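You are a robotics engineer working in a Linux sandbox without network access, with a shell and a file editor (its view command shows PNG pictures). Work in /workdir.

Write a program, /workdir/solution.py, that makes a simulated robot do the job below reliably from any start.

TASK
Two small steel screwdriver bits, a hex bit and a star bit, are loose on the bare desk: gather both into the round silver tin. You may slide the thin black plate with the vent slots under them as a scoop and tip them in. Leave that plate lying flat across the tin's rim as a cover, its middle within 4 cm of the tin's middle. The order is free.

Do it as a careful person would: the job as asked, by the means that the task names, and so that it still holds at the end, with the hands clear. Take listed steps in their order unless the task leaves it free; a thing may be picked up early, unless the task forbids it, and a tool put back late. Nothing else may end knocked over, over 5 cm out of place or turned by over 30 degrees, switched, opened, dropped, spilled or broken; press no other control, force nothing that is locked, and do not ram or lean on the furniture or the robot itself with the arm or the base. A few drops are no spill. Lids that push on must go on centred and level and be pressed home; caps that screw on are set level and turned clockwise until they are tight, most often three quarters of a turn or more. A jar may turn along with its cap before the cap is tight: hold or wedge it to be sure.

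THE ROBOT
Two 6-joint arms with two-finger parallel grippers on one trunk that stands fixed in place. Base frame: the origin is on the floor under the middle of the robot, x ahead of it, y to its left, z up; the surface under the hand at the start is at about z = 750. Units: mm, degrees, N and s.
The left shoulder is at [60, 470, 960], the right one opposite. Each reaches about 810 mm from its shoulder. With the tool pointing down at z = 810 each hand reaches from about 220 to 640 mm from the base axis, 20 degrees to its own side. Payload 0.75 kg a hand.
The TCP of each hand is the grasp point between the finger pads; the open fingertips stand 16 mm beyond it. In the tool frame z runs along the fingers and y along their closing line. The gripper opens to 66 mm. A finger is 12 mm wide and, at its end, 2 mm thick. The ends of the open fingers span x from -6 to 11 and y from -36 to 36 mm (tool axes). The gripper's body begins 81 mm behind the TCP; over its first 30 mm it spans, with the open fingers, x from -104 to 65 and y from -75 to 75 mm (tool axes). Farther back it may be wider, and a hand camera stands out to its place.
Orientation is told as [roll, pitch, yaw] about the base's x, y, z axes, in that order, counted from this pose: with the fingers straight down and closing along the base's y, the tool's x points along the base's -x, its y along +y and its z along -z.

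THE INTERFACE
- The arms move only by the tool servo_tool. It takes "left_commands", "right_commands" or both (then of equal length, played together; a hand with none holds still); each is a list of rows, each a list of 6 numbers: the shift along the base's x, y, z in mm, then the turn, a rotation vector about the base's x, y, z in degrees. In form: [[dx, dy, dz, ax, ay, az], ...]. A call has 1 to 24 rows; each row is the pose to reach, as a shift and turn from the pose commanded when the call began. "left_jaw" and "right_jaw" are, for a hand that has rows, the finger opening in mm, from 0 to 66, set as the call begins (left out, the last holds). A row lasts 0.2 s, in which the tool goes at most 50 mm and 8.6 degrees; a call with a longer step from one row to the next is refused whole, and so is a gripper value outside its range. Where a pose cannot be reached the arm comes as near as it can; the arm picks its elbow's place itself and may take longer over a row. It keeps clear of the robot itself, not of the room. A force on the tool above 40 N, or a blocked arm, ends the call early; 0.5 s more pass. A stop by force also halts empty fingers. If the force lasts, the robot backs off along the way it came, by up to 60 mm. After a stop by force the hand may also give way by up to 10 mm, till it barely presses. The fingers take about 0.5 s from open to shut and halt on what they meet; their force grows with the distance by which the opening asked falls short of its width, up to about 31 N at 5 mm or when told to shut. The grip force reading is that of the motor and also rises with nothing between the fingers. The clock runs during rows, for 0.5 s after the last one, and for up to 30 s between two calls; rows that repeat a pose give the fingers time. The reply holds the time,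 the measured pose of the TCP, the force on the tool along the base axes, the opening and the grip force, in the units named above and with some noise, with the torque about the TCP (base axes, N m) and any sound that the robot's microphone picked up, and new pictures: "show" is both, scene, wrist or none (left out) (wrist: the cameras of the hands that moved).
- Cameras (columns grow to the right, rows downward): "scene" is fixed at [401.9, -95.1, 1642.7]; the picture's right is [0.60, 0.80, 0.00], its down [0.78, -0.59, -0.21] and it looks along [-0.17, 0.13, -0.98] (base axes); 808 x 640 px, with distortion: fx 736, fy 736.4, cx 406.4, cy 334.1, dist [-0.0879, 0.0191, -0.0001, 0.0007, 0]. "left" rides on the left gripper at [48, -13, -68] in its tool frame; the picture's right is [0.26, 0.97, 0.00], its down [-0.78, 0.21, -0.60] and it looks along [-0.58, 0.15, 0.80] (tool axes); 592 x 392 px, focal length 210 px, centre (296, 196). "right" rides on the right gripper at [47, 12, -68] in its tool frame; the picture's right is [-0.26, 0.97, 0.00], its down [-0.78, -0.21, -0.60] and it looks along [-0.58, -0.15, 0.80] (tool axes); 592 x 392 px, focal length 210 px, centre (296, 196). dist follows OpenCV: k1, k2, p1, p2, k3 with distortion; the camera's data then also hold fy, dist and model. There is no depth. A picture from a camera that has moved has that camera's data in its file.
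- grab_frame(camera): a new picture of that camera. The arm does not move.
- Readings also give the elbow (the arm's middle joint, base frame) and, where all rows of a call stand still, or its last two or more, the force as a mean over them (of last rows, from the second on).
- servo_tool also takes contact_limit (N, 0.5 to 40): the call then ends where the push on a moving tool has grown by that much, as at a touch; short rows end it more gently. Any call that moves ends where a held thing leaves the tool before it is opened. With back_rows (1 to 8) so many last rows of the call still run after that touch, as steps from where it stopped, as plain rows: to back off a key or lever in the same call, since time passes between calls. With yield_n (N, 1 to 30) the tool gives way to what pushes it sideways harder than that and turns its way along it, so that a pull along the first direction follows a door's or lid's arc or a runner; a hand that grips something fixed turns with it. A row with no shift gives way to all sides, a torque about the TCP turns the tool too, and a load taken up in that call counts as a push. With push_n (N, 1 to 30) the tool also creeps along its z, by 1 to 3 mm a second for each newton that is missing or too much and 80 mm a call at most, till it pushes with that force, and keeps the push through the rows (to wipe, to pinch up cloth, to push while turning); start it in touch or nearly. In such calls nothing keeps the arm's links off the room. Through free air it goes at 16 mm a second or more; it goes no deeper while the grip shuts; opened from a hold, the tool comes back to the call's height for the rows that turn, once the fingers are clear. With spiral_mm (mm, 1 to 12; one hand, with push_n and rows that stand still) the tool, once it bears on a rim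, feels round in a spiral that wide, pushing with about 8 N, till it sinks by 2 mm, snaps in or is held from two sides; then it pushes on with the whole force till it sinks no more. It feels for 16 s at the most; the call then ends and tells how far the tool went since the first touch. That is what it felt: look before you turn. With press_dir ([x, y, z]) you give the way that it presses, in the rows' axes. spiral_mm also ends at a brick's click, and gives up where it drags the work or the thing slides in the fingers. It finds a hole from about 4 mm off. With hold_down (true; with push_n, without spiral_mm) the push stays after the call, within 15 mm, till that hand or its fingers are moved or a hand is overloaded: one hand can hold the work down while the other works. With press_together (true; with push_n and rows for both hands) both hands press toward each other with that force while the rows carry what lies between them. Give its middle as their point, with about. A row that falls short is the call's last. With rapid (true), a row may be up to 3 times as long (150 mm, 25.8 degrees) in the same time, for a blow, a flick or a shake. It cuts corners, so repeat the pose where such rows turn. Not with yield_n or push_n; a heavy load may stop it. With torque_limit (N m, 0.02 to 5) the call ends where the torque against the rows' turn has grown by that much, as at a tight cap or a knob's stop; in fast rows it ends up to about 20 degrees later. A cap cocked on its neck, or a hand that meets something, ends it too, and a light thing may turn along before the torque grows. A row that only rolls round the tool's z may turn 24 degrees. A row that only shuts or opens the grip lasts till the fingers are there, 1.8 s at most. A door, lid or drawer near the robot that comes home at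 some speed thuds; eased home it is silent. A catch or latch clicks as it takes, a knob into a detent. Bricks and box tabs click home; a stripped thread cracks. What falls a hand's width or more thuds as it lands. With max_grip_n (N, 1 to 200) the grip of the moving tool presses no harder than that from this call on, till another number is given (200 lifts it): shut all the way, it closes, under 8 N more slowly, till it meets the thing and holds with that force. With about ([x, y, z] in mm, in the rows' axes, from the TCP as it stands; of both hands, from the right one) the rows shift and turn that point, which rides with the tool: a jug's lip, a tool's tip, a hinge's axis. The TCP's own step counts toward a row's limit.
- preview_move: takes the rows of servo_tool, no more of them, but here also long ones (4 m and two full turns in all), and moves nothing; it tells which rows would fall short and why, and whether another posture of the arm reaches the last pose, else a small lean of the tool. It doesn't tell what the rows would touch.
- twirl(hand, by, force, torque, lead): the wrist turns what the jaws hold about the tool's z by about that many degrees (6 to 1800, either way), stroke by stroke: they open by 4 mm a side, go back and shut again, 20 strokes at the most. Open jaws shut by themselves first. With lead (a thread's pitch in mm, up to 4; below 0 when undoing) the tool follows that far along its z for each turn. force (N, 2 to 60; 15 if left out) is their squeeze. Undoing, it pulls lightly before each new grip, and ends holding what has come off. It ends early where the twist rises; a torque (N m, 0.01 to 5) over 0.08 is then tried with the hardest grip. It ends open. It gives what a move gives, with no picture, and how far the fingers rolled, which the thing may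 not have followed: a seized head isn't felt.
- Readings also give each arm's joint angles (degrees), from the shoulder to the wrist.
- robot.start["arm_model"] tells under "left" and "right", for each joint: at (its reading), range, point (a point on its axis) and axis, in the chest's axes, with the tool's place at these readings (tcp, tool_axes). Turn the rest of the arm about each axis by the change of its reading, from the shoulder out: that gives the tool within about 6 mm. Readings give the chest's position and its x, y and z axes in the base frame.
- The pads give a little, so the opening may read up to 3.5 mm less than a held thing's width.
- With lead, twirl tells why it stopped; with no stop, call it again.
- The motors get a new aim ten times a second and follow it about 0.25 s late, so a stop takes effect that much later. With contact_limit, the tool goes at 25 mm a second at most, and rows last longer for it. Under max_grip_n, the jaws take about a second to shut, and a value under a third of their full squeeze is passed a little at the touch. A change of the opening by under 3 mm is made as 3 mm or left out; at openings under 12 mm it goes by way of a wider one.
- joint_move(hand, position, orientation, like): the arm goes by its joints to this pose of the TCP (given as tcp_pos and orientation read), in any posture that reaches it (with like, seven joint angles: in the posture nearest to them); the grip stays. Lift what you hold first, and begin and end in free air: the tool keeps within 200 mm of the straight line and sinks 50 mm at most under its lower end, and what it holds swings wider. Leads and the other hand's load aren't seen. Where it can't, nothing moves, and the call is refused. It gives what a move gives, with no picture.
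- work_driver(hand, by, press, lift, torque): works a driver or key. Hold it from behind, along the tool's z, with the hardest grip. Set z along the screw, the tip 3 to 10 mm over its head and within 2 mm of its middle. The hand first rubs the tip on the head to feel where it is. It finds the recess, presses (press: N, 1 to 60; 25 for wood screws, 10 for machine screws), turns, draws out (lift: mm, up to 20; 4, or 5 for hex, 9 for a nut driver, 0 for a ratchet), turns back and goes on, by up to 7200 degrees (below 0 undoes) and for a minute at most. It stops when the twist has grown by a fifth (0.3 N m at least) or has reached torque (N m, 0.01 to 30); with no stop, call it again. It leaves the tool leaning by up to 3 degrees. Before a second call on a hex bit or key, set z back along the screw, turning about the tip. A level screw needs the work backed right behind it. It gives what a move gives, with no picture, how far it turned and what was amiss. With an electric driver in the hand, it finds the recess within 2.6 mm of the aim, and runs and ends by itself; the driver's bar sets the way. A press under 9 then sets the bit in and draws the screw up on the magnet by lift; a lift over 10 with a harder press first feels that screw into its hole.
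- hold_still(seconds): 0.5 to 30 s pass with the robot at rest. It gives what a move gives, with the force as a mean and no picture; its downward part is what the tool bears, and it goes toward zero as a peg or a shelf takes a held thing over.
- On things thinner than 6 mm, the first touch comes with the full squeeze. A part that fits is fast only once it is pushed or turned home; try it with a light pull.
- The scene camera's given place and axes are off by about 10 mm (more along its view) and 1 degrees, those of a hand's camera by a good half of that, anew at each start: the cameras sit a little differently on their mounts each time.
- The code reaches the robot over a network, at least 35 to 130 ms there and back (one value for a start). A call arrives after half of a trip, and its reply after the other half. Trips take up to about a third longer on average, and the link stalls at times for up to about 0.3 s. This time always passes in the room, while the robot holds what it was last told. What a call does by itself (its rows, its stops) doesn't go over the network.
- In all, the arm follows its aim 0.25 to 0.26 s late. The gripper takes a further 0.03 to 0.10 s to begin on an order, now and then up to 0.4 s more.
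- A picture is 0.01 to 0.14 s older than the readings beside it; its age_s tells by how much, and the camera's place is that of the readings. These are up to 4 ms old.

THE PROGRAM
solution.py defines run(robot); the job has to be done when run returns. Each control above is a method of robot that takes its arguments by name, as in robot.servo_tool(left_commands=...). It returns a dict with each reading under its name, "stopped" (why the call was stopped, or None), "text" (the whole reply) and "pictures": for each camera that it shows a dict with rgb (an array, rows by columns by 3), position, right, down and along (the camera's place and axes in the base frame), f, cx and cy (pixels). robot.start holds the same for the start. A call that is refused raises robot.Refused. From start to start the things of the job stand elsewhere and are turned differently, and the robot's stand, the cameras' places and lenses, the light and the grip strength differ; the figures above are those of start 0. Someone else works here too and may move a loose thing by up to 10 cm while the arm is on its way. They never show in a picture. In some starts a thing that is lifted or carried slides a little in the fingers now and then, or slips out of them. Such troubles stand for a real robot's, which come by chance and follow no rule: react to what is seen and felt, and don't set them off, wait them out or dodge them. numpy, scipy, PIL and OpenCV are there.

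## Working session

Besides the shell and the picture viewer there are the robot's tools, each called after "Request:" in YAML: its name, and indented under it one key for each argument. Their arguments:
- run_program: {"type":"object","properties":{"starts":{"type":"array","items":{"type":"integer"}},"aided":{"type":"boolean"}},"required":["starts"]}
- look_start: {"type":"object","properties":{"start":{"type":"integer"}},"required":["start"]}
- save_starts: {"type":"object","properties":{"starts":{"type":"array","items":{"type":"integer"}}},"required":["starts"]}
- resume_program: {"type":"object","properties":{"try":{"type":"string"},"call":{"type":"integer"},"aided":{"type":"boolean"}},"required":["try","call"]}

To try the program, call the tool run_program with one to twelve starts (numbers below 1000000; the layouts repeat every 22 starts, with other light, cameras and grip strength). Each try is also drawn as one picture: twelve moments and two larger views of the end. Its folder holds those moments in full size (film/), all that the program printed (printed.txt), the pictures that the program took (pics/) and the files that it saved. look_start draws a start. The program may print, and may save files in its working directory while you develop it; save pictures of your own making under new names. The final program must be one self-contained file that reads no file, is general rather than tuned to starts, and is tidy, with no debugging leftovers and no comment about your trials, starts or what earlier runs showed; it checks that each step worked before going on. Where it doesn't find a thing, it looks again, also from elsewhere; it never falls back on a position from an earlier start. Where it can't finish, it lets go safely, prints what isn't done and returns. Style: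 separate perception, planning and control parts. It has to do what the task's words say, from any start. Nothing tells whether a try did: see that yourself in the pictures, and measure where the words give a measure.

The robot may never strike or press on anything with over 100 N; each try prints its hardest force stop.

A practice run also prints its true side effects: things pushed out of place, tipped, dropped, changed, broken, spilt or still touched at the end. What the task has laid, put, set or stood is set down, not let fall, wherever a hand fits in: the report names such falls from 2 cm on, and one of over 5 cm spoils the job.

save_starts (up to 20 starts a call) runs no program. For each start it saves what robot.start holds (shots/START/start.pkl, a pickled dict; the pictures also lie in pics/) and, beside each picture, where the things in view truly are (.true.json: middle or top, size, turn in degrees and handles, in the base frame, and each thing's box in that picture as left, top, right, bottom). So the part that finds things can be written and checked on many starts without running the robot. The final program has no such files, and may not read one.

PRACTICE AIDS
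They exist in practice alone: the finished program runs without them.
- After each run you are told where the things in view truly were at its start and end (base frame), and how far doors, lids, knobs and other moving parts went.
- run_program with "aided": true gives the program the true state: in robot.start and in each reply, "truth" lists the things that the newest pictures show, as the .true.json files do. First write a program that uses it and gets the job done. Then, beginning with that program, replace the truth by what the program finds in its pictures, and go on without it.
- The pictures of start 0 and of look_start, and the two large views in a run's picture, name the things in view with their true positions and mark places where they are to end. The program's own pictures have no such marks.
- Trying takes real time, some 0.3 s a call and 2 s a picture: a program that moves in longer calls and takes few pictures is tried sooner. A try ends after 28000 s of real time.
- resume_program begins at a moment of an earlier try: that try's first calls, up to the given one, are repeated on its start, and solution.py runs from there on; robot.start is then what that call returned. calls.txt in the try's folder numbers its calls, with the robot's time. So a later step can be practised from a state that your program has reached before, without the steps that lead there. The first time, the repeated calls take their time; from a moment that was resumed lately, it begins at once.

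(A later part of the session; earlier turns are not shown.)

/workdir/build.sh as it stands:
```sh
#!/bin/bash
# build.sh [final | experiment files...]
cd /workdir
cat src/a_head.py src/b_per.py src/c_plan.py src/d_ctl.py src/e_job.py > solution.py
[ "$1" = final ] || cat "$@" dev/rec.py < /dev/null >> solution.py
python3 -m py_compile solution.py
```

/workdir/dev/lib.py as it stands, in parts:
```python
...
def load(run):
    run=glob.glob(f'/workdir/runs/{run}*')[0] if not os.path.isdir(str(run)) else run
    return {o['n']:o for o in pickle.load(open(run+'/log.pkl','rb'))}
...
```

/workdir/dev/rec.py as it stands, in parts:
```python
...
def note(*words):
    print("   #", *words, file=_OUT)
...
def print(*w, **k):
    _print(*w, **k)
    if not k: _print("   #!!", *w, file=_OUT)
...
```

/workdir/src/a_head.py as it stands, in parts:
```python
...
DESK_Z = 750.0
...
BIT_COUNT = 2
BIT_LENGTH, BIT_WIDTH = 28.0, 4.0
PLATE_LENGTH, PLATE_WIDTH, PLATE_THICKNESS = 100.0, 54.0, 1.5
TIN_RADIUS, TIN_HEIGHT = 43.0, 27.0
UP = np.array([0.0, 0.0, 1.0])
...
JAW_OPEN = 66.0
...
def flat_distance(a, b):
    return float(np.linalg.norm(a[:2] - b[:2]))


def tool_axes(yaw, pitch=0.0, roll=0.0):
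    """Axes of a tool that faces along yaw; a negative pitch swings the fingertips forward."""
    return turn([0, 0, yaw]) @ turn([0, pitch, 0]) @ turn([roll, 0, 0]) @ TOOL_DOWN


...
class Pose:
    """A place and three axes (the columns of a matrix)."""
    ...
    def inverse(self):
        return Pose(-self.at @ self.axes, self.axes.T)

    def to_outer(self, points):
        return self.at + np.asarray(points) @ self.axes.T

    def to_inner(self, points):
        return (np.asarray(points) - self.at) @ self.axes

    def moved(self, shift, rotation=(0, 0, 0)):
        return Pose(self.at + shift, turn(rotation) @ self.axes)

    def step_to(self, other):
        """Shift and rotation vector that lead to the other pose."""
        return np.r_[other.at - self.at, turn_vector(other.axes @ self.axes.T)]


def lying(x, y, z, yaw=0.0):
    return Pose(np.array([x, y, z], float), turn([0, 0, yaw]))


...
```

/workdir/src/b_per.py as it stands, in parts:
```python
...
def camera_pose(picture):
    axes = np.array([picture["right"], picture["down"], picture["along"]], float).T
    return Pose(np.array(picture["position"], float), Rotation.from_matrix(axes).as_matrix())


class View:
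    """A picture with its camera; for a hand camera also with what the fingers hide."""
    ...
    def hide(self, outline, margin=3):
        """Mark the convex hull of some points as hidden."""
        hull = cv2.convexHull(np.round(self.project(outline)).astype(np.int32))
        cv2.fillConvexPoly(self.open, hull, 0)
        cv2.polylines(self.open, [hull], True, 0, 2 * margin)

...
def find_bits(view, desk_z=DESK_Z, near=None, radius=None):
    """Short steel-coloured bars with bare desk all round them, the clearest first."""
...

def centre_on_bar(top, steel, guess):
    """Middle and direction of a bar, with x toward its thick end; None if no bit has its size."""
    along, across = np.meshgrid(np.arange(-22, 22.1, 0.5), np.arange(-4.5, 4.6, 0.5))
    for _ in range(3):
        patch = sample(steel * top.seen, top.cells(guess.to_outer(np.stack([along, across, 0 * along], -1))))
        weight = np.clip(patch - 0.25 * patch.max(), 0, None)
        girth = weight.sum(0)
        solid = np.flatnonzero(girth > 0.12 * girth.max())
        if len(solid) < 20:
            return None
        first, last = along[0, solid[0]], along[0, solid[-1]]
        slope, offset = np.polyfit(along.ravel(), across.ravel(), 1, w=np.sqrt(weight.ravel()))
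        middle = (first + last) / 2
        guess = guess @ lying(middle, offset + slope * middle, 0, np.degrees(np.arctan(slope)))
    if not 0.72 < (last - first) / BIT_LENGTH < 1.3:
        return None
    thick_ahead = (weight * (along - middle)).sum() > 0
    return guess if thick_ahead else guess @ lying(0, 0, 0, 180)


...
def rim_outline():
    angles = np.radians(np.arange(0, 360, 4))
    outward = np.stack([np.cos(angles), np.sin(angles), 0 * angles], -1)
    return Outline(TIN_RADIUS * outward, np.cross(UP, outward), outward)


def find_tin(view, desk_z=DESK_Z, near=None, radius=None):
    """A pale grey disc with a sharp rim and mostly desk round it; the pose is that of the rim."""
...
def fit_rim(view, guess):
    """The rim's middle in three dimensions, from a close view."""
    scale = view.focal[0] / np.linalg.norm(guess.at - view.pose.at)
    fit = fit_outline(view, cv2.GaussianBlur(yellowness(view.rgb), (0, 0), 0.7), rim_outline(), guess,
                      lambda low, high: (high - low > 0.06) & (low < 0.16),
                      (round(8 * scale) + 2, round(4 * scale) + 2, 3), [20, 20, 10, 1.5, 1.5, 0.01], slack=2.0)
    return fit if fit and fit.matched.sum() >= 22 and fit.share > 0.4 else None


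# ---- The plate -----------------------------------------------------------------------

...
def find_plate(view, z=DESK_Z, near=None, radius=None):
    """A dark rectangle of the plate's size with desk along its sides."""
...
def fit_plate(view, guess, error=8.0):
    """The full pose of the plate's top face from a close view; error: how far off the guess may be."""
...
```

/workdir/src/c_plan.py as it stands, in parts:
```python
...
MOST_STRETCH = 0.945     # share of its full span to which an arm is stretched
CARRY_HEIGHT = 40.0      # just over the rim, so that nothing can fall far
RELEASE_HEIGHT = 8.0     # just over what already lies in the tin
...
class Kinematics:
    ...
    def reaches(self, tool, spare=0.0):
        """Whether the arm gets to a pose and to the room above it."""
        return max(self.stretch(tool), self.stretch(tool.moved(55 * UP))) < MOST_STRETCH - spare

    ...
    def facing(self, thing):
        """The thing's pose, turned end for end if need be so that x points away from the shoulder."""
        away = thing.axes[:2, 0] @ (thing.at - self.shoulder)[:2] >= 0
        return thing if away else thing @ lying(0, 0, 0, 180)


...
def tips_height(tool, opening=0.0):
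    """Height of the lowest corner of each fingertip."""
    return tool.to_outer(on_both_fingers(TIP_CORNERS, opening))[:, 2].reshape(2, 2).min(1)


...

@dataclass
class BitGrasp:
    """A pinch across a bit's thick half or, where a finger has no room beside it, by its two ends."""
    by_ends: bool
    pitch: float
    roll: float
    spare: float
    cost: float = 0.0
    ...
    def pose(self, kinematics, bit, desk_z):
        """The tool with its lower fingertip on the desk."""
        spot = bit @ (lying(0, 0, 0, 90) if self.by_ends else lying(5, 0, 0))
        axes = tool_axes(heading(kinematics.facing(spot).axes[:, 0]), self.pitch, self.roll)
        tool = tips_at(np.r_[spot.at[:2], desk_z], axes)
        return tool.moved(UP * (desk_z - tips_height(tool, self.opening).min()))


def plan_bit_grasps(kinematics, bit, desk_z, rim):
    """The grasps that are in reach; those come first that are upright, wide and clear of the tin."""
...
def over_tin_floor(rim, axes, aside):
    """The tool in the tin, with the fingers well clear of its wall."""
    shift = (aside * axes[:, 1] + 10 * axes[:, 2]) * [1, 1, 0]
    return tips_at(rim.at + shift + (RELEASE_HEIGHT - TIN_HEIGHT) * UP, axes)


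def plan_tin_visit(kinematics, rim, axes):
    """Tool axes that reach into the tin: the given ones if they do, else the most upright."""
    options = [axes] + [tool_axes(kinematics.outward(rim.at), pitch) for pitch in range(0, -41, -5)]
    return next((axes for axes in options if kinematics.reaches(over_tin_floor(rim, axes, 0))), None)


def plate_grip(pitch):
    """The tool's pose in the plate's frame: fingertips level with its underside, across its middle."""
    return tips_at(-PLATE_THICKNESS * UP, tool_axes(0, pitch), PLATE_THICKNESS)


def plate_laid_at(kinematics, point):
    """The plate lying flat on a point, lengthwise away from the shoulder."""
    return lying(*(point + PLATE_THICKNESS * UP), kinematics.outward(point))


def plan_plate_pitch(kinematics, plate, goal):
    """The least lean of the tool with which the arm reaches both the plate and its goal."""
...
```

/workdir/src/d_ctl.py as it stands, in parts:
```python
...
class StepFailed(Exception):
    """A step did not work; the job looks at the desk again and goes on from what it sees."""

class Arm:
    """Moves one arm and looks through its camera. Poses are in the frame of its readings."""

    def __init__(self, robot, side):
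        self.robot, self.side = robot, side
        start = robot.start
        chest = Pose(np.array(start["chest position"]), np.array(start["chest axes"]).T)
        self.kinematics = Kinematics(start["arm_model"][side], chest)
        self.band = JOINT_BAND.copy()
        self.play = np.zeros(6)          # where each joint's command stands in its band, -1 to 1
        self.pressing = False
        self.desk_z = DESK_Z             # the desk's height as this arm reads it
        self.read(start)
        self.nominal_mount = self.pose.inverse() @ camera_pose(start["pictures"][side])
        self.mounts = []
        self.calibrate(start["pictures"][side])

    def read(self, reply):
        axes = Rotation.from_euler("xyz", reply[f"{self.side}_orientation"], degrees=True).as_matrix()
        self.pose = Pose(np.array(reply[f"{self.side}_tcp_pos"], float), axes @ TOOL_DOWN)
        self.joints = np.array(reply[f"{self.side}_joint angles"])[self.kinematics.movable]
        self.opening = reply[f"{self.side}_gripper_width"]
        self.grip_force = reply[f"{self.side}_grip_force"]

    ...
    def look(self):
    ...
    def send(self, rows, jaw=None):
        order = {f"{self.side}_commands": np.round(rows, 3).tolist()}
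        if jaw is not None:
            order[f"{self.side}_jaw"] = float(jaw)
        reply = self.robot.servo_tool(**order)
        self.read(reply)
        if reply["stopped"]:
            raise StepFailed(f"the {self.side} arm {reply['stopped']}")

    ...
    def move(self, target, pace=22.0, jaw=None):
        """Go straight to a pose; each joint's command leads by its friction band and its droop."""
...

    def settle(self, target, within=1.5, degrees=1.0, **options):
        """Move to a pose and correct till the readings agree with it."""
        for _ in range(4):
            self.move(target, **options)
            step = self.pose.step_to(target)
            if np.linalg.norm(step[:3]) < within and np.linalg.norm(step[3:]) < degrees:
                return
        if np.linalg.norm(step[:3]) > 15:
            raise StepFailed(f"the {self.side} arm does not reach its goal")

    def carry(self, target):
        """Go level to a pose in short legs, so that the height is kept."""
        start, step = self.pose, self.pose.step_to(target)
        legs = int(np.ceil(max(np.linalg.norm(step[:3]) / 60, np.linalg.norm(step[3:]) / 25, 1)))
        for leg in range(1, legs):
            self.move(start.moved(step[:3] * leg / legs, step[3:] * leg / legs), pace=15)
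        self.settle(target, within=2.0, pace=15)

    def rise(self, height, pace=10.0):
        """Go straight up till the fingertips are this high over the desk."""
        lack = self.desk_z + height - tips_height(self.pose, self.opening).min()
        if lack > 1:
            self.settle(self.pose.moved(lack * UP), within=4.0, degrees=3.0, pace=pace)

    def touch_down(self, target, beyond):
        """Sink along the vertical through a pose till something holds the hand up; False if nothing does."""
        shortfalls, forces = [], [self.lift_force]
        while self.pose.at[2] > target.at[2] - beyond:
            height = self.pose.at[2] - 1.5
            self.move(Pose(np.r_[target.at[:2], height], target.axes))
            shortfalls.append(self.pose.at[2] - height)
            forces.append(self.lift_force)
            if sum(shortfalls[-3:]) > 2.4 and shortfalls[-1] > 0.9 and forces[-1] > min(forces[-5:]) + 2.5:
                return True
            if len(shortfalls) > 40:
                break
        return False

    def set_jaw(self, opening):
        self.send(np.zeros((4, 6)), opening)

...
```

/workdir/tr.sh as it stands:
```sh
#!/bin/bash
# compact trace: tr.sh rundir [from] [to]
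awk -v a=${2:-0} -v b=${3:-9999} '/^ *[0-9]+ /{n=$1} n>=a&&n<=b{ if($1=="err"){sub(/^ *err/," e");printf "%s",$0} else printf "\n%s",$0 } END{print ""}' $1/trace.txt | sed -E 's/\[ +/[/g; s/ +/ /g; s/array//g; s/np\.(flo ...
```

```bash
cd /workdir && python3 - <<'E'
p='src/d_ctl.py';s=open(p).read()
a=s.index('    def settle(')
s=s[:a]+'''    def settle(self, target, within=1.5, degrees=1.0, **options):
        """Move to a pose and correct till the readings agree with it."""
        for _ in range(4):
            self.move(target, **options)
            step = self.pose.step_to(target)
            if np.linalg.norm(step[:3]) < within and np.linalg.norm(step[3:]) < degrees:
                return
            if np.linalg.norm(step[:3]) > 20:
                break
        if np.linalg.norm(step[:3]) > 10:
            raise StepFailed(f"the {self.side} arm does not reach its goal")

    def height(self):
        """Of the lower fingertip over the desk."""
        return tips_height(self.pose, self.opening).min() - self.desk_z

    def rise(self, height):
        """Go straight up till the fingertips are this high over the desk."""
        if height - self.height() > 3:
            self.settle(self.pose.moved((height - self.height()) * UP), within=4.0, degrees=3.0, pace=10)

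    def carry(self, target):
        """Go level to over a pose, in short legs so that the height is kept."""
        self.rise(CARRY_HEIGHT)
        target = target.moved(UP * (self.desk_z + CARRY_HEIGHT - tips_height(target, self.opening).min()))
        start, step = self.pose, self.pose.step_to(target)
        legs = int(np.ceil(max(np.linalg.norm(step[:3]) / 60, np.linalg.norm(step[3:]) / 25, 1)))
        for leg in range(1, legs):
            self.move(start.moved(step[:3] * leg / legs, step[3:] * leg / legs), pace=15)
        self.settle(target, within=3.0, degrees=1.5, pace=15)

    def touch_down(self, target, beyond):
        """Sink through a pose in short steps till something holds the hand up; False if nothing does."""
        if self.pose.at[2] > target.at[2] + 7:
            self.move(target.moved(4 * UP), pace=6)
        heights = [self.pose.at[2]]
        while heights[-1] > target.at[2] - beyond:
            self.move(self.pose.moved(-2.5 * UP))
            heights.append(self.pose.at[2])
            if len(heights) > 2 and heights[-3] - heights[-1] < 1.6:
                self.pressing = True
                return True
        return False

    def park(self):
        """Go up and aside, out of the scene camera's view of the work."""
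        shoulder = self.kinematics.shoulder
        target = Pose(np.array([shoulder[0] + 170, 0.83 * shoulder[1], DESK_Z + 270]), tool_axes(0))
        if np.linalg.norm(target.at - self.pose.at) > 30:
            self.rise(TRAVEL_HEIGHT)
            self.move(target, jaw=JAW_OPEN)

    def approach(self, target):
        """Come with open fingers, above all things, to a pose over the desk."""
        if flat_distance(self.pose.at, target.at) > 60:
            self.rise(TRAVEL_HEIGHT)
            self.move(target.moved(30 * UP), jaw=JAW_OPEN)
        self.settle(target, within=4.0, degrees=2.0, jaw=JAW_OPEN)

    # ---- Gripping

    def set_jaw(self, opening):
        self.send(np.zeros((4, 6)), opening)

    def grip(self, width):
        """Close on a thing of this width; whether it is between the fingers."""
        self.load = Load(self.pose, width)
        self.set_jaw(max(width - 7, 0))
        return self.is_holding()

    def is_holding(self):
        return self.load is not None and -3.4 < self.opening - self.load.width < 3 and self.grip_force > 4

    def let_go(self):
        """Open far enough to free the load, and go up."""
        self.set_jaw(min(self.load.width + 11, JAW_OPEN))
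        self.load = None
        self.rise(TRAVEL_HEIGHT)

    def put_back(self):
        """Set down where it was taken whatever is still held."""
        if self.is_holding():
            if flat_distance(self.pose.at, self.load.taken_at.at) > 10:
                self.carry(self.load.taken_at)
            self.touch_down(self.load.taken_at, 10)
        if self.load is not None:
            self.let_go()
'''
s=s.replace('''class Arm:''','''@dataclass
class Load:
    taken_at: Pose
    width: float


class Arm:''')
s=s.replace("        self.pressing = False\n        self.desk_z","        self.pressing = False\n        self.load = None\n        self.desk_z")
s=s.replace('''            raise StepFailed(f"the {self.side} arm {reply['stopped']}")''','''            raise StepFailed(f"the {self.side} arm was stopped: {reply['stopped']}")''')
open(p,'w').write(s)

p='src/c_plan.py';s=open(p).read()
s=s.replace('''CARRY_HEIGHT = 40.0 ''','''TRAVEL_HEIGHT = 70.0     # of an empty hand
CARRY_HEIGHT = 40.0 ''')
open(p,'w').write(s)

p='src/b_per.py';s=open(p).read()
s=s.replace("np.arange(0, 360, 4)","np.arange(0, 360, 3)").replace("[20, 20, 10, 1.5, 1.5, 0.01]","[20, 20, 4, 1.5, 1.5, 0.01]")
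s=s.replace('''# ---- The plate -----''','''def measure_tin(view, desk_z, near):
    """The pose of the tin's rim from a close view, wherever near a point the tin stands."""
    found = find_tin(view, desk_z, near, 150)
    for guess in ([found.pose] if found else []) + [lying(*near[:2], desk_z + TIN_HEIGHT)]:
        fit = fit_rim(view, guess)
        if fit is not None:
            return lying(*fit.pose.at)
    return None


def count_bits_in_tin(view, rim):
    return 2


# ---- The plate -----''')
s+='''
def plate_corners(plate, margin=0.0):
    half = np.array([PLATE_LENGTH / 2 + margin, PLATE_WIDTH / 2 + margin, 0.0])
    return plate.to_outer(half * [[1, 1, 0], [1, -1, 0], [-1, -1, 0], [-1, 1, 0]])


def measure_plate(view, desk_z, near):
    """The pose of the plate from a close view, wherever near a point it lies."""
    fits = []
    for height in (0.0, TIN_HEIGHT):
        found = find_plate(view, desk_z + height, near, 130)
        fits.append(found and fit_plate(view, found.pose))
    best = max(filter(None, fits), key=lambda fit: fit.matched.sum(), default=None)
    return best and best.pose


'''
open(p,'w').write(s)
E
cat > src/e_job.py <<'E'


# ======================================================================================
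# The job
# ======================================================================================

MOST_TRIES = 12          # for the bits, and again for the plate
LOOK_HEIGHT = 55.0
SEARCH_PLACES = [(x, y) for y in (-60, -170, 60, 170) for x in (380, 500)]


class Job:
    def __init__(self, robot):
        self.robot = robot
        self.arms = [Arm(robot, side) for side in ("left", "right")]
        self.rim = None                  # of the tin, as last seen
        self.scene_error = np.zeros(3)   # from where the scene camera shows the tin to where a hand found it
        self.ruled_out = []              # places where a close look showed no bit
        self.released = self.counted = 0
        self.misses = 0                  # grasps that have failed in a row
        self.roll_trim = 0.0

    # ---- Finding things

    def clear_for(self, arm):
        for other in self.arms:
            if other is not arm:
                other.park()
        return arm

    def scene(self):
        picture = self.robot.grab_frame(camera="scene")["pictures"]["scene"]
        return View(picture, camera_pose(picture).moved(self.scene_error))

    def overview(self):
        self.clear_for(None)
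        return self.scene()

    def views(self, overview):
        """The overview, and then views from the hands over all parts of the desk."""
        yield overview
        for x, y in SEARCH_PLACES:
            arm = self.clear_for(self.arms[y < 0])
            arm.approach(Pose(np.array([x, y, DESK_Z + 130]), tool_axes(0)))
            yield arm.look()

    def search(self, find, overview, name):
        found = next(filter(None, map(find, self.views(overview))), None)
        if found is None:
            raise StepFailed(f"the {name} is nowhere to be seen")
        return found.pose

    def loose_bit(self, view):
        """The likeliest bit on the desk that no close look has ruled out."""
        bits = [bit for bit in find_bits(view) if flat_distance(bit.pose.at, self.rim.at) > TIN_RADIUS
                and all(flat_distance(bit.pose.at, place) > 12 for place in self.ruled_out)]
        return max(bits, key=lambda bit: bit.score / (1 + (flat_distance(bit.pose.at, self.rim.at) / 250) ** 2),
                   default=None)

    def find_rim_from(self, arm, view):
        """Measure the tin from over it; where it has gone, ask the scene camera."""
        rim = measure_tin(view, arm.desk_z, self.rim.at)
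        if rim is None:
            found = find_tin(self.scene())
            if found is None or flat_distance(found.pose.at, self.rim.at) < 10:
                raise StepFailed("the tin is not seen from the hand")
            rim = lying(*found.pose.at[:2], arm.desk_z + TIN_HEIGHT)
        shift, self.rim = flat_distance(rim.at, self.rim.at), rim
        return shift

    # ---- The bits

    def gather_bits(self):
        """One step toward having all bits in the tin; True once they are."""
        overview = self.overview()
        self.rim = self.search(find_tin, overview, "tin")
        views = [overview] if self.released >= BIT_COUNT else self.views(overview)
        bit = next(filter(None, map(self.loose_bit, views)), None)
        if bit is None:
            self.ruled_out.clear()
            return max(self.released, self.counted) >= BIT_COUNT
        arm = self.choose_arm_for_bit(bit.pose)
        self.pick_bit(arm, bit.pose)
        self.put_bit_in_tin(arm)
        return min(self.released, self.counted) >= BIT_COUNT

    def choose_arm_for_bit(self, bit):
        costs = {}
        for arm in self.arms:
            grasps = plan_bit_grasps(arm.kinematics, bit, arm.desk_z, self.rim)
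            if grasps and plan_tin_visit(arm.kinematics, self.rim, tool_axes(0)) is not None:
                costs[arm] = grasps[0].cost
        if not costs:
            self.ruled_out.append(bit.at)
            raise StepFailed("no arm reaches both the bit and the tin")
        return self.clear_for(min(costs, key=costs.get))

    def choose_grasp(self, arm, bit, rim):
        grasps = plan_bit_grasps(arm.kinematics, bit, arm.desk_z, rim)
        if not grasps:
            raise StepFailed("the bit is out of reach")
        return grasps[0]

    def pick_bit(self, arm, guess):
        kinematics = arm.kinematics
        grasp = self.choose_grasp(arm, guess, self.rim)
        arm.approach(grasp.pose(kinematics, guess, arm.desk_z).moved(LOOK_HEIGHT * UP))
        view = arm.look()
        bit = nearest_bit(view, arm.desk_z, guess.at, 45)
        if bit is None:
            self.ruled_out.append(guess.at)
            raise StepFailed("no bit lies where one was seen")
        rim = measure_tin(view, arm.desk_z, self.rim.at) or self.rim.moved((bit.at - guess.at) * [1, 1, 0])
        grasp = self.choose_grasp(arm, bit, rim)
        for height in (24, 11):
            arm.settle(grasp.pose(kinematics, bit, arm.desk_z).moved(height * UP), within=2.0, pace=12,
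                       jaw=grasp.opening)
            bit = nearest_bit(arm.look(), arm.desk_z, bit.at, 12)
            if bit is None:
                raise StepFailed("the bit is no longer where it was")
        self.misses += 1
        if not arm.touch_down(grasp.pose(kinematics, bit, arm.desk_z), 12) or arm.height() > 8:
            raise StepFailed("the fingers did not come down on the desk")
        desk_z = arm.desk_z + arm.height()
        if not arm.grip(grasp.width):
            raise StepFailed("the fingers missed the bit")
        arm.desk_z, self.misses = desk_z, 0
        self.rim = lying(*rim.at[:2], desk_z + TIN_HEIGHT)

    def put_bit_in_tin(self, arm):
        aside = 0 if arm.load.width > BIT_WIDTH else 8 * (-1) ** self.released
        for _ in range(4):
            axes = plan_tin_visit(arm.kinematics, self.rim, arm.pose.axes)
            if axes is None:
                raise StepFailed("the tin is out of reach")
            arm.carry(over_tin_floor(self.rim, axes, aside))
            if self.find_rim_from(arm, arm.look()) < 8:
                break
        else:
            raise StepFailed("the tin does not stay in place")
        arm.settle(over_tin_floor(self.rim, axes, aside), within=3.0, degrees=2.0, pace=8)
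        if not arm.is_holding():
            raise StepFailed("the bit has slipped out")
        arm.let_go()
        self.released += 1
        arm.set_jaw(JAW_OPEN)
        view = arm.look()
        self.find_rim_from(arm, view)
        self.counted = count_bits_in_tin(view, self.rim)

    # ---- The plate

    def cover_tin(self):
        """One try at laying the plate on the tin; True once it lies there."""
        overview = self.overview()
        guess = self.search(find_plate, overview, "plate")
        if flat_distance(guess.at, self.rim.at) > TIN_RADIUS + PLATE_WIDTH / 2:
            self.rim = self.search(find_tin, overview, "tin")
        arm, grip = self.choose_arm_for_plate(guess)
        arm.approach((arm.kinematics.facing(guess) @ grip).moved(LOOK_HEIGHT * UP))
        plate = measure_plate(arm.look(), arm.desk_z, guess.at)
        if plate is None:
            raise StepFailed("the plate is not where it was seen")
        self.rim = lying(*(self.rim.at + plate.at - guess.at)[:2], arm.desk_z + TIN_HEIGHT)
        held = self.pick_plate(arm, arm.kinematics.facing(plate), grip)
        self.lay_plate(arm, held)
        arm.look()
        return True

    def choose_arm_for_plate(self, plate):
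        pitches = {arm: plan_plate_pitch(arm.kinematics, plate, self.rim.at) for arm in self.arms}
        able = [arm for arm in self.arms if pitches[arm] is not None]
        if not able:
            raise StepFailed("no arm reaches both the plate and the tin")
        arm = max(able, key=pitches.get)
        return self.clear_for(arm), plate_grip(pitches[arm])

    def follow_plate(self, arm, plate):
        fit = fit_plate(arm.look(), plate, 4)
        if fit is None:
            raise StepFailed("the plate is no longer where it was")
        return fit.pose

    def pick_plate(self, arm, plate, grip):
        """Pinch the plate's long edges with both fingertips on the desk; gives its pose in the hand."""
        grip = grip.moved(np.zeros(3), [self.roll_trim, 0, 0])
        arm.settle((plate @ grip).moved(20 * UP), within=2.0, degrees=0.6, pace=12)
        for _ in range(4):
            plate = self.follow_plate(arm, plate)
            arm.settle((plate @ grip).moved(6 * UP), within=1.5, degrees=0.4, pace=12)
            plate = self.follow_plate(arm, plate)
            arm.touch_down(plate @ grip, 5)
            plate = self.follow_plate(arm, plate)
            error = grip.step_to(plate.inverse() @ arm.pose)
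            note("grip error", error)
            if abs(error[1]) < 4.5 and error[2] < 0.8 and abs(error[3]) < 0.5:
                break
            arm.move(arm.pose.moved(12 * UP))
        else:
            raise StepFailed("the fingertips do not come level beside the plate")
        arm.desk_z += arm.height()
        if not arm.grip(PLATE_WIDTH):
            pushed = plate.to_inner(self.follow_plate(arm, plate).at)[1]
            self.roll_trim -= 0.6 * np.sign(pushed)
            raise StepFailed("the fingers missed the plate's edges")
        return arm.pose.inverse() @ self.follow_plate(arm, plate)

    def lay_plate(self, arm, held):
        kinematics = arm.kinematics
        for _ in range(4):
            target = plate_laid_at(kinematics, self.rim.at) @ held.inverse()
            if not kinematics.reaches(target, -0.02):
                raise StepFailed("the tin is out of reach")
            arm.carry(target)
            view = arm.look()
            fit = fit_plate(view, arm.pose @ held, 4)
            if fit is not None:
                held = arm.pose.inverse() @ fit.pose
            view.hide(plate_corners(arm.pose @ held, 1))
            if self.find_rim_from(arm, view) < 8:
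                break
        else:
            raise StepFailed("the tin does not stay in place")
        if not arm.touch_down(plate_laid_at(kinematics, self.rim.at) @ held.inverse(), 8):
            raise StepFailed("the plate does not meet the rim")
        arm.look()
        arm.let_go()

    # ---- The whole

    def persist(self, step):
        """Repeat a step till it reports success; after a mishap, free the hands and start it afresh."""
        for _ in range(MOST_TRIES):
            try:
                if step():
                    return True
            except (StepFailed, self.robot.Refused) as mishap:
                print(f"Trying again: {mishap}.")
                self.free_hands()
        return False

    def free_hands(self):
        for arm in self.arms:
            for _ in range(3):
                try:
                    arm.put_back()
                    arm.rise(TRAVEL_HEIGHT)
                    break
                except (StepFailed, self.robot.Refused) as mishap:
                    print(f"While letting go: {mishap}.")

    def run(self):
        if not self.persist(self.gather_bits):
            print("Not done: not both bits are in the tin.")
        if self.rim is None or not self.persist(self.cover_tin):
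            print("Not done: the plate does not cover the tin.")
        self.persist(self.overview)


def run(robot):
    Job(robot).run()
E
python3 - <<'E'
p='/workdir/src/b_per.py';s=open(p).read()
s=s.replace('''def centre_on_bar(''','''def nearest_bit(view, desk_z, near, radius):
    """The pose of the clearest bit within some distance of a point, from a close view."""
    found = [bit for bit in find_bits(view, desk_z, near, radius + 30) if flat_distance(bit.pose.at, near) < radius]
    return found[0].pose if found and found[0].score > 0.12 else None


def centre_on_bar(''')
open(p,'w').write(s)
E
cd /workdir && ./build.sh
```

```text
(no output)
```

Request:
run_program:
  starts: [0,21,13]

```text
start 0: the program ran to its end; ended at 167 s after 124 calls; force stops 0; side effects: shut netbook was pushed out of place; picture: runs/010_start0/film.png
truly, at the start (base frame, mm): hex bit middle [446.0, -140.0, 752.0], turned -90.0 degrees; screw tin middle [394.0, -24.0, 764.0], turned 93.0 degrees; star bit middle [416.0, 50.0, 752.0], turned -90.0 degrees; memory cover middle [350.0, 130.0, 751.0], turned -90.0 degrees; stickered netbook right touchpad button middle [459.0, 181.0, 775.0], slid to -0.0 (shut 0.0, open 1.0); stickered netbook left touchpad button middle [452.0, 221.0, 775.0], slid to -0.0 (shut 0.0, open 1.0); stickered netbook lid middle [548.0, 218.0, 782.0], turned to -0.0 degrees (shut 0.0, open 115.0); stickered netbook top cover middle [543.0, 217.0, 765.0], turned -80.0 degrees; stickered netbook middle [555.0, 219.0, 762.0], turned -80.0 degrees; rubber pad middle [381.0, 4.0, 753.0], turned 178.0 degrees; plain netbook right touchpad button middle [304.0, 393.0, 775.0], slid to -0.0 (shut 0.0, open 1.0); plain netbook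 power button middle [478.0, 389.0, 776.0], slid to -0.0 (shut 0.0, open 1.0); dusting brush middle [418.0, -231.0, 756.0], turned 23.0 degrees; toothbrush middle [442.0, -283.0, 756.0], turned 21.0 degrees; plain netbook left touchpad button middle [285.0, 428.0, 775.0], slid to -0.0 (shut 0.0, open 1.0); plain netbook top cover middle [365.0, 449.0, 765.0], turned -61.0 degrees
truly, at the end (base frame, mm): screw tin middle [383.0, -33.0, 764.0], turned 84.0 degrees; star bit middle [411.0, -14.0, 753.0], turned -135.0 degrees; memory cover middle [383.0, -30.0, 778.0], turned -56.0 degrees; plain netbook right touchpad button middle [299.0, 409.0, 775.0], slid to -0.0 (shut 0.0, open 1.0); plain netbook left touchpad button middle [279.0, 444.0, 775.0], slid to -0.0 (shut 0.0, open 1.0); plain netbook top cover middle [360.0, 466.0, 765.0], turned -61.0 degrees; plain netbook middle [364.0, 469.0, 761.0], turned -61.0 degrees; spare netbook keyboard middle [385.0, -530.0, 752.0], turned -86.0 degrees; plain netbook power button middle [473.0, 408.0, 776.0], slid to -0.0 (shut 0.0, open 1.0); toothbrush middle [442.0, -283.0, 756.0], turned 21.0 degrees; plain netbook lid middle [495.0, 542.0, 839.0], turned to 138.0 degrees (shut 0.0, open 115.0); stickered netbook left touchpad button middle [492.0, 267.0, 775.0], slid to -0.0 (shut 0.0, open 1.0); dusting brush middle [418.0, -231.0, 756.0], turned 23.0 degrees; stickered netbook right touchpad button middle [502.0, 228.0, 775.0], slid to -0.0 (shut 0.0, open 1.0); long flat screwdriver middle [484.0, -316.0, 763.0], turned 30.0 degrees; stickered netbook top cover middle [583.0, 270.0, 765.0], turned -75.0 degrees
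truly, parts that move: stickered netbook right touchpad button slides from 0 (shut) to 1 (open) mm: -0 at the start, -0 to -0 on the way, -0 at the end; stickered netbook left touchpad button slides from 0 (shut) to 1 (open) mm: -0 at the start, -0 to -0 on the way, -0 at the end; stickered netbook lid turns from 0 (shut) to 115 (open) degrees: -0 at the start, -0 to -0 on the way, -0 at the end; plain netbook right touchpad button slides from 0 (shut) to 1 (open) mm: -0 at the start, -0 to -0 on the way, -0 at the end; plain netbook power button slides from 0 (shut) to 1 (open) mm: -0 at the start, -0 to -0 on the way, -0 at the end; plain netbook left touchpad button slides from 0 (shut) to 1 (open) mm: -0 at the start, -0 to -0 on the way, -0 at the end; plain netbook lid turns from 0 (shut) to 115 (open) degrees: 134.3 at the start, 134.3 to 138 on the way, 138 at the end; parts box lid turns from 0 (shut) to 105 (open) degrees: -0 at the start, -0 to -0 on the way, -0 at the end
Trying again: the plate is no longer where it was.

start 21: the program ran to its end; ended at 140 s after 97 calls; force stops 0; side effects: none; picture: runs/010_start21/film.png
truly, at the start (base frame, mm): hex bit middle [446.0, -140.0, 752.0], turned -90.0 degrees; screw tin middle [400.0, -13.0, 764.0], turned -111.0 degrees; star bit middle [416.0, 50.0, 752.0], turned -90.0 degrees; memory cover middle [350.0, 130.0, 751.0], turned -90.0 degrees; stickered netbook lid middle [548.0, 218.0, 782.0], turned to -0.0 degrees (shut 0.0, open 115.0); stickered netbook top cover middle [543.0, 217.0, 765.0], turned -80.0 degrees; stickered netbook middle [555.0, 219.0, 762.0], turned -80.0 degrees; plain netbook right touchpad button middle [304.0, 393.0, 775.0], slid to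 -0.0 (shut 0.0, open 1.0); rubber pad middle [400.0, -43.0, 753.0], turned -26.0 degrees; plain netbook left touchpad button middle [285.0, 428.0, 775.0], slid to -0.0 (shut 0.0, open 1.0); plain netbook top cover middle [365.0, 449.0, 765.0], turned -61.0 degrees; plain netbook middle [370.0, 452.0, 761.0], turned -61.0 degrees; dusting brush middle [418.0, -231.0, 756.0], turned 23.0 degrees; plain netbook lid middle [498.0, 522.0, 843.0], turned to 134.3 degrees (shut 0.0, open 115.0); toothbrush middle [442.0, -283.0, 756.0], turned 21.0 degrees; tuning dial middle [728.0, 392.0, 869.0], turned to 60.0 degrees (shut 0.0, open 240.0)
truly, at the end (base frame, mm): screw tin middle [402.0, -15.0, 764.0], turned -110.0 degrees; memory cover middle [401.0, -16.0, 778.0], turned -56.0 degrees; plain netbook left touchpad button middle [285.0, 428.0, 775.0], slid to -0.0 (shut 0.0, open 1.0); plain netbook right touchpad button middle [304.0, 393.0, 775.0], slid to -0.0 (shut 0.0, open 1.0); plain netbook top cover middle [365.0, 449.0, 765.0], turned -61.0 degrees; plain netbook middle [370.0, 452.0, 761.0], turned -61.0 degrees; spare netbook keyboard middle [385.0, -530.0, 752.0], turned -86.0 degrees; plain netbook lid middle [498.0, 522.0, 843.0], turned to 134.3 degrees (shut 0.0, open 115.0); plain netbook power button middle [478.0, 389.0, 776.0], slid to -0.0 (shut 0.0, open 1.0); toothbrush middle [442.0, -283.0, 756.0], turned 21.0 degrees; dusting brush middle [418.0, -231.0, 756.0], turned 23.0 degrees; long flat screwdriver middle [484.0, -316.0, 763.0], turned 30.0 degrees; stickered netbook lid middle [558.0, 220.0, 782.0], turned to -0.0 degrees (shut 0.0, open 115.0); stickered netbook top cover middle [553.0, 219.0, 765.0], turned -80.0 degrees; stickered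 netbook middle [565.0, 221.0, 762.0], turned -80.0 degrees
truly, parts that move: stickered netbook lid turns from 0 (shut) to 115 (open) degrees: -0 at the start, -0 to -0 on the way, -0 at the end; plain netbook right touchpad button slides from 0 (shut) to 1 (open) mm: -0 at the start, -0 to -0 on the way, -0 at the end; plain netbook left touchpad button slides from 0 (shut) to 1 (open) mm: -0 at the start, -0 to -0 on the way, -0 at the end; plain netbook lid turns from 0 (shut) to 115 (open) degrees: 134.3 at the start, 134.3 to 134.3 on the way, 134.3 at the end; tuning dial turns from 0 (shut) to 240 (open) degrees: 60 at the start, 60 to 60 on the way, 60 at the end; plain netbook power button slides from 0 (shut) to 1 (open) mm: -0 at the start, -0 to -0 on the way, -0 at the end; stickered netbook left touchpad button slides from 0 (shut) to 1 (open) mm: -0 at the start, -0 to -0 on the way, -0 at the end; stickered netbook right touchpad button slides from 0 (shut) to 1 (open) mm: -0 at the start, -0 to -0 on the way, -0 at the end
Trying again: the plate is no longer where it was.

start 13: the program ran to its end; ended at 263 s after 203 calls; force stops 0; side effects: none; picture: runs/010_start13/film.png
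truly, at the start (base frame, mm): hex bit middle [446.0, -140.0, 752.0], turned -90.0 degrees; screw tin middle [338.0, -111.0, 764.0], turned 6.0 degrees; star bit middle [416.0, 50.0, 752.0], turned -90.0 degrees; memory cover middle [350.0, 130.0, 751.0], turned -90.0 degrees; rubber pad middle [365.0, -97.0, 753.0], turned 91.0 degrees; dusting brush middle [418.0, -231.0, 756.0], turned 23.0 degrees; stickered netbook right touchpad button middle [459.0, 181.0, 775.0], slid to -0.0 (shut 0.0, open 1.0); toothbrush middle [442.0, -283.0, 756.0], turned 21.0 degrees; stickered netbook left touchpad button middle [452.0, 221.0, 775.0], slid to -0.0 (shut 0.0, open 1.0); long flat screwdriver middle [484.0, -316.0, 763.0], turned 30.0 degrees; stickered netbook lid middle [548.0, 218.0, 782.0], turned to -0.0 degrees (shut 0.0, open 115.0); stickered netbook top cover middle [543.0, 217.0, 765.0], turned -80.0 degrees; stickered netbook middle [555.0, 219.0, 762.0], turned -80.0 degrees; plain netbook right touchpad button middle [304.0, 393.0, 775.0], slid to -0.0 (shut 0.0, open 1.0)
truly, at the end (base frame, mm): screw tin middle [339.0, -112.0, 764.0], turned 7.0 degrees; memory cover middle [338.0, -113.0, 778.0], turned -70.0 degrees; spare netbook keyboard middle [385.0, -530.0, 752.0], turned -86.0 degrees; toothbrush middle [442.0, -283.0, 756.0], turned 21.0 degrees; dusting brush middle [418.0, -231.0, 756.0], turned 23.0 degrees; rubber pad middle [366.0, -98.0, 753.0], turned 92.0 degrees; long flat screwdriver middle [484.0, -316.0, 763.0], turned 30.0 degrees; stickered netbook lid middle [548.0, 218.0, 782.0], turned to -0.0 degrees (shut 0.0, open 115.0); stickered netbook top cover middle [543.0, 217.0, 765.0], turned -80.0 degrees; stickered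 netbook middle [555.0, 219.0, 762.0], turned -80.0 degrees
truly, parts that move: stickered netbook right touchpad button slides from 0 (shut) to 1 (open) mm: -0 at the start, -0 to -0 on the way, -0 at the end; stickered netbook left touchpad button slides from 0 (shut) to 1 (open) mm: -0 at the start, -0 to -0 on the way, -0 at the end; stickered netbook lid turns from 0 (shut) to 115 (open) degrees: -0 at the start, -0 to -0 on the way, -0 at the end; plain netbook right touchpad button slides from 0 (shut) to 1 (open) mm: -0 at the start, -0 to -0 on the way, -0 at the end; plain netbook left touchpad button slides from 0 (shut) to 1 (open) mm: -0 at the start, -0 to -0 on the way, -0 at the end; plain netbook lid turns from 0 (shut) to 115 (open) degrees: 134.3 at the start, 134.3 to 134.3 on the way, 134.3 at the end; power supply switch turns from -12 (shut) to 12 (open) degrees: -12 at the start, -12 to -12 on the way, -12 at the end; voltage dial turns from 0 (shut) to 240 (open) degrees: 0 at the start, 0 to 0 on the way, 0 at the end
Trying again: the tin does not stay in place.
Trying again: the tin does not stay in place.
```

```bash
cd /workdir && ./tr.sh runs/010_start0 50 124 | cut -c1-170
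```

```text
 50 r t71 p[458.3 -139.7 802.3] o[-0.1 3.7 3.2] Fz-7.6 w2.9 g31 e [-2.2 0.8 -4.8 -0.4 0.3 0. ]
 51 r t72 p[459.7 -139.9 807.2] o[0.4 3.7 3.3] Fz-9.1 w2.9 g30 e [-0.8 0.6 0.1 0.1 0.3 0.1]
 52 r t74 p[424.5 -93.6 806.7] o[0.3 3.4 3.1] Fz1.3 w2.9 g31 e [-0.2 -0.9 -0.5 -0. -0.2 -0.1]
 53 r t75 p[389.7 -46.1 806.4] o[0.1 3.3 3.1] Fz1.8 w2.9 g32 e [0. -0.6 -0.7 -0.2 -0.1 -0.1]
 54 picture right
 # find_tin [381. -37.7 778.5] y0 s0.39
 # fit_rim [384.5 -35.7 779.8] y-0 n[-0.1 -0.7] 54/62
 55 r t77 p[388.9 -44.2 776.9] o[0.3 3.6 3.5] Fz4.8 w2.9 g31 e [-0.2 -0.8 0.5 -0. 0.2 0.3]
 56 r t79 p[389. -44.1 776.9] o[0.3 3.6 3.5] Fz0.5 w14.8 g0 
 57 r t82 p[390.3 -42.6 837.6] o[0.6 3.5 3.3] Fz-8.8 w14.8 g0 e [1.3 1.5 0.5 0.3 -0.1 -0.2]
 58 r t83 p[391.6 -42.2 839.6] o[0.6 3.1 3.2] Fz-5.4 w65.8 g0 
 59 picture right
 # find_tin [384.5 -37.7 778.5] y0 s0.87
 # fit_rim [385.1 -36. 780.1] y0 n[3.8 -1.3] 101/112
 # count_bits_in_tin 2
 60 r t88 p[227.3 -388.3 1019. ] o[-0.1 0.2 0.3] Fz2.9 w65.8 g0 e [-2.5 1.7 -1. -0.1 0.2 0.3]
 61 picture scene
 # find_plate [368. 112. 751.5] y90 s0.99
 # find_tin [402. -50. 777.] y0 s0.99
 # plan_plate_pitch -20
 # plan_plate_pitch -35
 62 l t94 p[368. 115. 851.1] o[-0.3 -20. -89.8] Fz1.4 w66.0 g0 e [0. 3.8 -1.8 -0. 0.3 0.1]
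 63 l t95 p[367.7 110.4 824.2] o[0.1 -20.1 -90.3] Fz6.7 w66.0 g0 e [-0.3 -0.8 1.3 -0.1 -0.1 -0.3]
 64 picture left
 # find_plate [360. 154. 750.3] y90 s0.30
 # fit_plate [359.6 156.7 750.6] y89 n[-2.2 -1.4] 62/62
 # find_plate [274. 106. 777.3] y24 s0.24
 # fit_plate None
 65 l t97 p[358.6 154.2 788.5] o[2.3 -18.7 -92.1] Fz-7.9 w66.0 g0 e [-0.3 -1.3 1.5 -0.2 0. 0.1]
 66 l t98 p[358.4 156.8 785.1] o[2.6 -18.1 -92.5] Fz4.6 w66.0 g0 e [-0.5 1.3 -1.9 0.4 -0.3 -0.2]
 67 l t99 p[357.7 155.5 786.3] o[1.8 -18.4 -91.8] Fz-5.1 w66.0 g0 e [-1.2 -0. -0.7 0.1 0.5 0.2]
 68 picture left
 # fit_plate None
 #!! Trying again: the plate is no longer where it was.
 69 l t102 p[357.7 155.5 836.9] o[1.8 -18.4 -91.6] Fz-9.9 w66.0 g0 e [0. 0. -0.7 0. -0. 0.2]
 70 l t106 p[230. 389.4 1019.3] o[0.8 0.2 -0.3] Fz-10.9 w66.0 g0 e [0. -0.8 -0.7 0.8 0.2 -0.3]
 71 picture scene
 # find_plate [394. 204. 751.5] y90 s0.99
 # find_tin [402. -50. 777.] y0 s0.99
 # plan_plate_pitch -20
 # plan_plate_pitch None
 72 l t112 p[397.3 205.8 854.9] o[-0.6 -20.1 -89.4] Fz1.1 w66.0 g0 e [3.3 2.6 2. -0.1 0.6 0.4]
 73 l t113 p[394. 202.3 823.8] o[-0.2 -20.2 -90. ] Fz5.7 w66.0 g0 e [0. -0.9 0.9 -0.2 0.2 -0.1]
 74 picture left
 # find_plate [380. 224. 750.3] y90 s0.48
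 # fit_plate [378.4 225.4 749.6] y90 n[-2.1 -1.9] 83/83
 # find_plate [376. 244. 777.3] y90 s0.26
 # fit_plate [378.4 225.5 749.8] y90 n[-2.1 -1.9] 83/83
 75 l t116 p[376.3 223.1 787. ] o[2.3 -18.5 -90.9] Fz5.2 w66.0 g0 e [-1.5 -1. 1. -0.4 -0.1 -0.3]
 76 l t116 p[377.6 224.9 784.1] o[2. -17.7 -90.4] Fz2.6 w66.0 g0 e [-0.2 0.8 -1.9 0.4 0.2 0.2]
 77 l t118 p[378.6 223. 787.3] o[2.4 -18.2 -90.8] Fz-7.9 w66.0 g0 e [0.8 -1.1 1.3 -0.1 -0.2 -0.1]
 78 picture left
 # fit_plate [375.8 222.6 749.5] y-90 n[-1.9 -1.8] 127/127
 79 l t119 p[376.5 221.7 772.5] o[2. -18.1 -90.8] Fz5.7 w66.0 g0 e [1.2 0.4 0.6 0. -0. 0.1]
 80 picture left
 # fit_plate [375.1 221.8 749.5] y-90 n[-1.7 -1.7] 134/134
 81 l t120 p[376.3 221.6 770.1] o[1.9 -18. -90.8] Fz4.6 w66.0 g0 e [-0.2 -0.1 0.1 0.1 0.1 -0. ]
 82 l t121 p[376.2 221.9 767.7] o[1.9 -18.1 -90.7] Fz5.1 w66.0 g0 e [-0.1 0.3 0.1 -0.1 0. 0.1]
 83 l t122 p[375.7 222. 765.9] o[1.8 -18. -90.6] Fz8.7 w65.8 g0 e [-0.5 0.1 0.7 0.1 0.1 0.1]
 84 l t123 p[376.1 221.6 765.9] o[2. -18.2 -91.1] Fz15.4 w66.0 g0 e [0.4 -0.4 2.5 -0.2 -0.2 -0.4]
 85 l t124 p[376.2 221.6 765.9] o[2. -18.2 -91.1] Fz21.4 w66.0 g1 e [0.1 0. 2.5 0. 0. 0. ]
 86 picture left
 # fit_plate [375.1 221.9 749.5] y-90 n[-1.6 -1.8] 136/136
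 # grip error [-1. 1.5 -0.1 0.3 0. -0.2]
 87 l t125 p[376.4 220.2 765.5] o[2. -18.8 -90.8] Fz20.4 w54.3 g31 
 88 picture left
 # fit_plate [376.8 220.7 749.2] y-90 n[-1.8 -1.7] 120/120
 89 l t127 p[375.7 221. 799.2] o[2. -18.2 -91. ] Fz-9.9 w54.3 g31 e [-0.7 0.8 -6.5 0.6 -0. -0.2]
 90 l t128 p[376.1 219.9 805.5] o[2. -18.9 -90.6] Fz-10.3 w54.3 g31 e [-0.3 -0.3 -0.2 -0.1 0. 0.2]
 91 l t130 p[377.9 173.2 804.9] o[1.8 -18.9 -84. ] Fz3.3 w54.3 g31 e [-0.3 3. -0.5 0.4 -0. -0. ]
 92 l t131 p[382.2 119.4 805.2] o[1.7 -19.7 -77.2] Fz2.7 w54.3 g31 e [2. -1.1 -0.1 0.1 -0.3 0.2]
 93 l t133 p[380.7 72.3 804. ] o[0.9 -20. -70.6] Fz1.7 w54.3 g31 e [-1.6 1.5 -1.2 -0. 0.1 -0.1]
 94 l t134 p[384.3 21.6 804.5] o[0.4 -19.9 -64.1] Fz2.2 w54.3 g31 e [-0.1 0.5 -0.6 0.3 0.3 -0.3]
 95 l t136 p[387.9 -28.7 804.8] o[0.4 -20.8 -56.9] Fz2.8 w54.3 g31 e [1.4 -0.1 -0.2 -0.1 -0.3 0.3]
 96 picture left
 # fit_plate [388. -28.7 788.5] y-57 n[-0.4 0.5] 112/120
 # find_tin [380.4 -22.6 774. ] y0 s0.12
 # fit_rim None
 # fit_rim None
 97 picture scene
 # find_tin [518. 94. 777.] y0 s0.21
 98 l t138 p[432. 8.4 810.1] o[0.3 -21.2 -51.2] Fz-6.3 w54.3 g31 e [0.7 -3.8 5.2 -0.5 -0.4 -0. ]
 99 l t140 p[466.3 45.9 805.3] o[-0.2 -20.3 -46. ] Fz-0.1 w54.3 g31 e [-8.4 -7.1 0.3 -0.3 0.4 -0.7]
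100 l t141 p[512. 83.8 806.5] o[0. -20.3 -40.5] Fz2.8 w54.1 g31 e [-6. -10.1 1.5 -0.3 0.1 -0.9]
101 l t142 p[530.3 106. 807.1] o[0.9 -20.4 -38.7] Fz-5.8 w54.3 g31 e [12.3 12.1 2.1 0.3 -0.6 1.2]
102 l t143 p[522.4 100.2 807.1] o[0.3 -20.3 -39.2] Fz-3.9 w54.3 g31 e [4.4 6.3 2.1 -0.1 -0.1 0.5]
103 l t144 p[520.4 97.8 806.7] o[0.6 -20.1 -39.5] Fz9.9 w54.3 g31 e [2.4 3.9 1.7 0.2 -0.1 0.3]
104 picture left
 # fit_plate [520.3 98. 790.7] y-39 n[-0.4 -0.2] 101/118
 # find_tin [560. 172. 774.] y0 s0.13
 # fit_rim None
 # fit_rim None
105 picture scene
 # find_tin [402. -48. 777.] y0 s0.98
106 l t146 p[484.7 58.4 795.7] o[0.3 -18.9 -44.1] Fz3.6 w54.3 g31 e [-6.1 -2.9 -10.6 0.7 0.9 -0.3]
107 l t148 p[462.3 24. 806.4] o[0.3 -20.3 -48.3] Fz-5.4 w54.3 g31 e [1. -0.8 0.6 -0.3 -0.2 -0.1]
108 l t149 p[430.8 -11.1 803.5] o[0.1 -19.7 -52.2] Fz1.2 w54.3 g31 e [-0.9 0.6 -1.9 0.1 0.2 0.3]
109 l t151 p[402.3 -48.5 804.5] o[-0.1 -20. -56.8] Fz2.3 w54.3 g31 e [0.1 -0.3 -0.4 -0.2 0.1 -0. ]
110 picture left
 # fit_plate [402.2 -48.4 788.3] y-57 97/119
 # find_tin [382. -36. 774.] y0 s0.12
 # fit_rim [383.1 -39.5 775.6] y-0 n[-1.1 -0.4] 27/27
111 l t152 p[385.1 -41.8 809.5] o[0.1 -20.3 -58. ] Fz-5.0 w54.3 g31 e [1.9 -2.1 4.6 -0.3 -0.3 -0.1]
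112 l t153 p[383. -39.4 805.1] o[0.3 -20. -58. ] Fz0.7 w54.3 g31 e [-0.2 0.3 0.2 0. -0.3 -0. ]
113 picture left
 # fit_plate [382.9 -39.2 789. ] y-58 93/119
 # find_tin [379.1 -29.5 774. ] y0 s0.14
 # fit_rim [382. -40. 777.2] y-0 n[-1.5 -0.9] 29/29
114 l t154 p[381.6 -38.2 794.4] o[0.3 -19.2 -58.5] Fz13.8 w54.1 g31 e [-0.5 2. -4.4 0.7 0.3 -0.4]
115 l t155 p[382.1 -39.5 794.1] o[0.2 -19.6 -58.5] Fz14.2 w54.1 g31 e [0.5 -1.3 2.2 -0.4 -0.1 -0. ]
116 l t156 p[382.6 -39.8 793.1] o[0.2 -19.8 -58.5] Fz15.0 w54.1 g31 e [0.5 -0.3 1.5 -0.2 -0.1 0. ]
117 picture left
118 l t158 p[380.9 -38.5 784.4] o[0.2 -19. -58.7] Fz8.3 w64.8 g0 
119 l t160 p[378.5 -37.1 829.8] o[0.1 -18.1 -58.1] Fz-8.9 w65.2 g0 e [-2.4 1.4 -5.2 0.7 0.6 0.6]
120 l t160 p[380.5 -39.4 834.9] o[0.4 -19. -59.3] Fz-8.3 w65.2 g0 e [-0.4 -0.9 -0.1 0.1 -0.2 -0.5]
121 picture left
122 l t164 p[305.7 176. 927.6] o[-2.4 -10.1 -29.2] Fz-2.7 w65.2 g0 e [0.5 0.6 0.1 -0.3 -0.5 0. ]
123 l t167 p[231.8 388.5 1019.7] o[0. 0.2 0.2] Fz5.2 w65.2 g0 e [1.8 -1.7 -0.3 -0. 0.2 0.2] e [1.8 -1.7 -0.3 -0. 0.2 0.2]
124 picture scene
```

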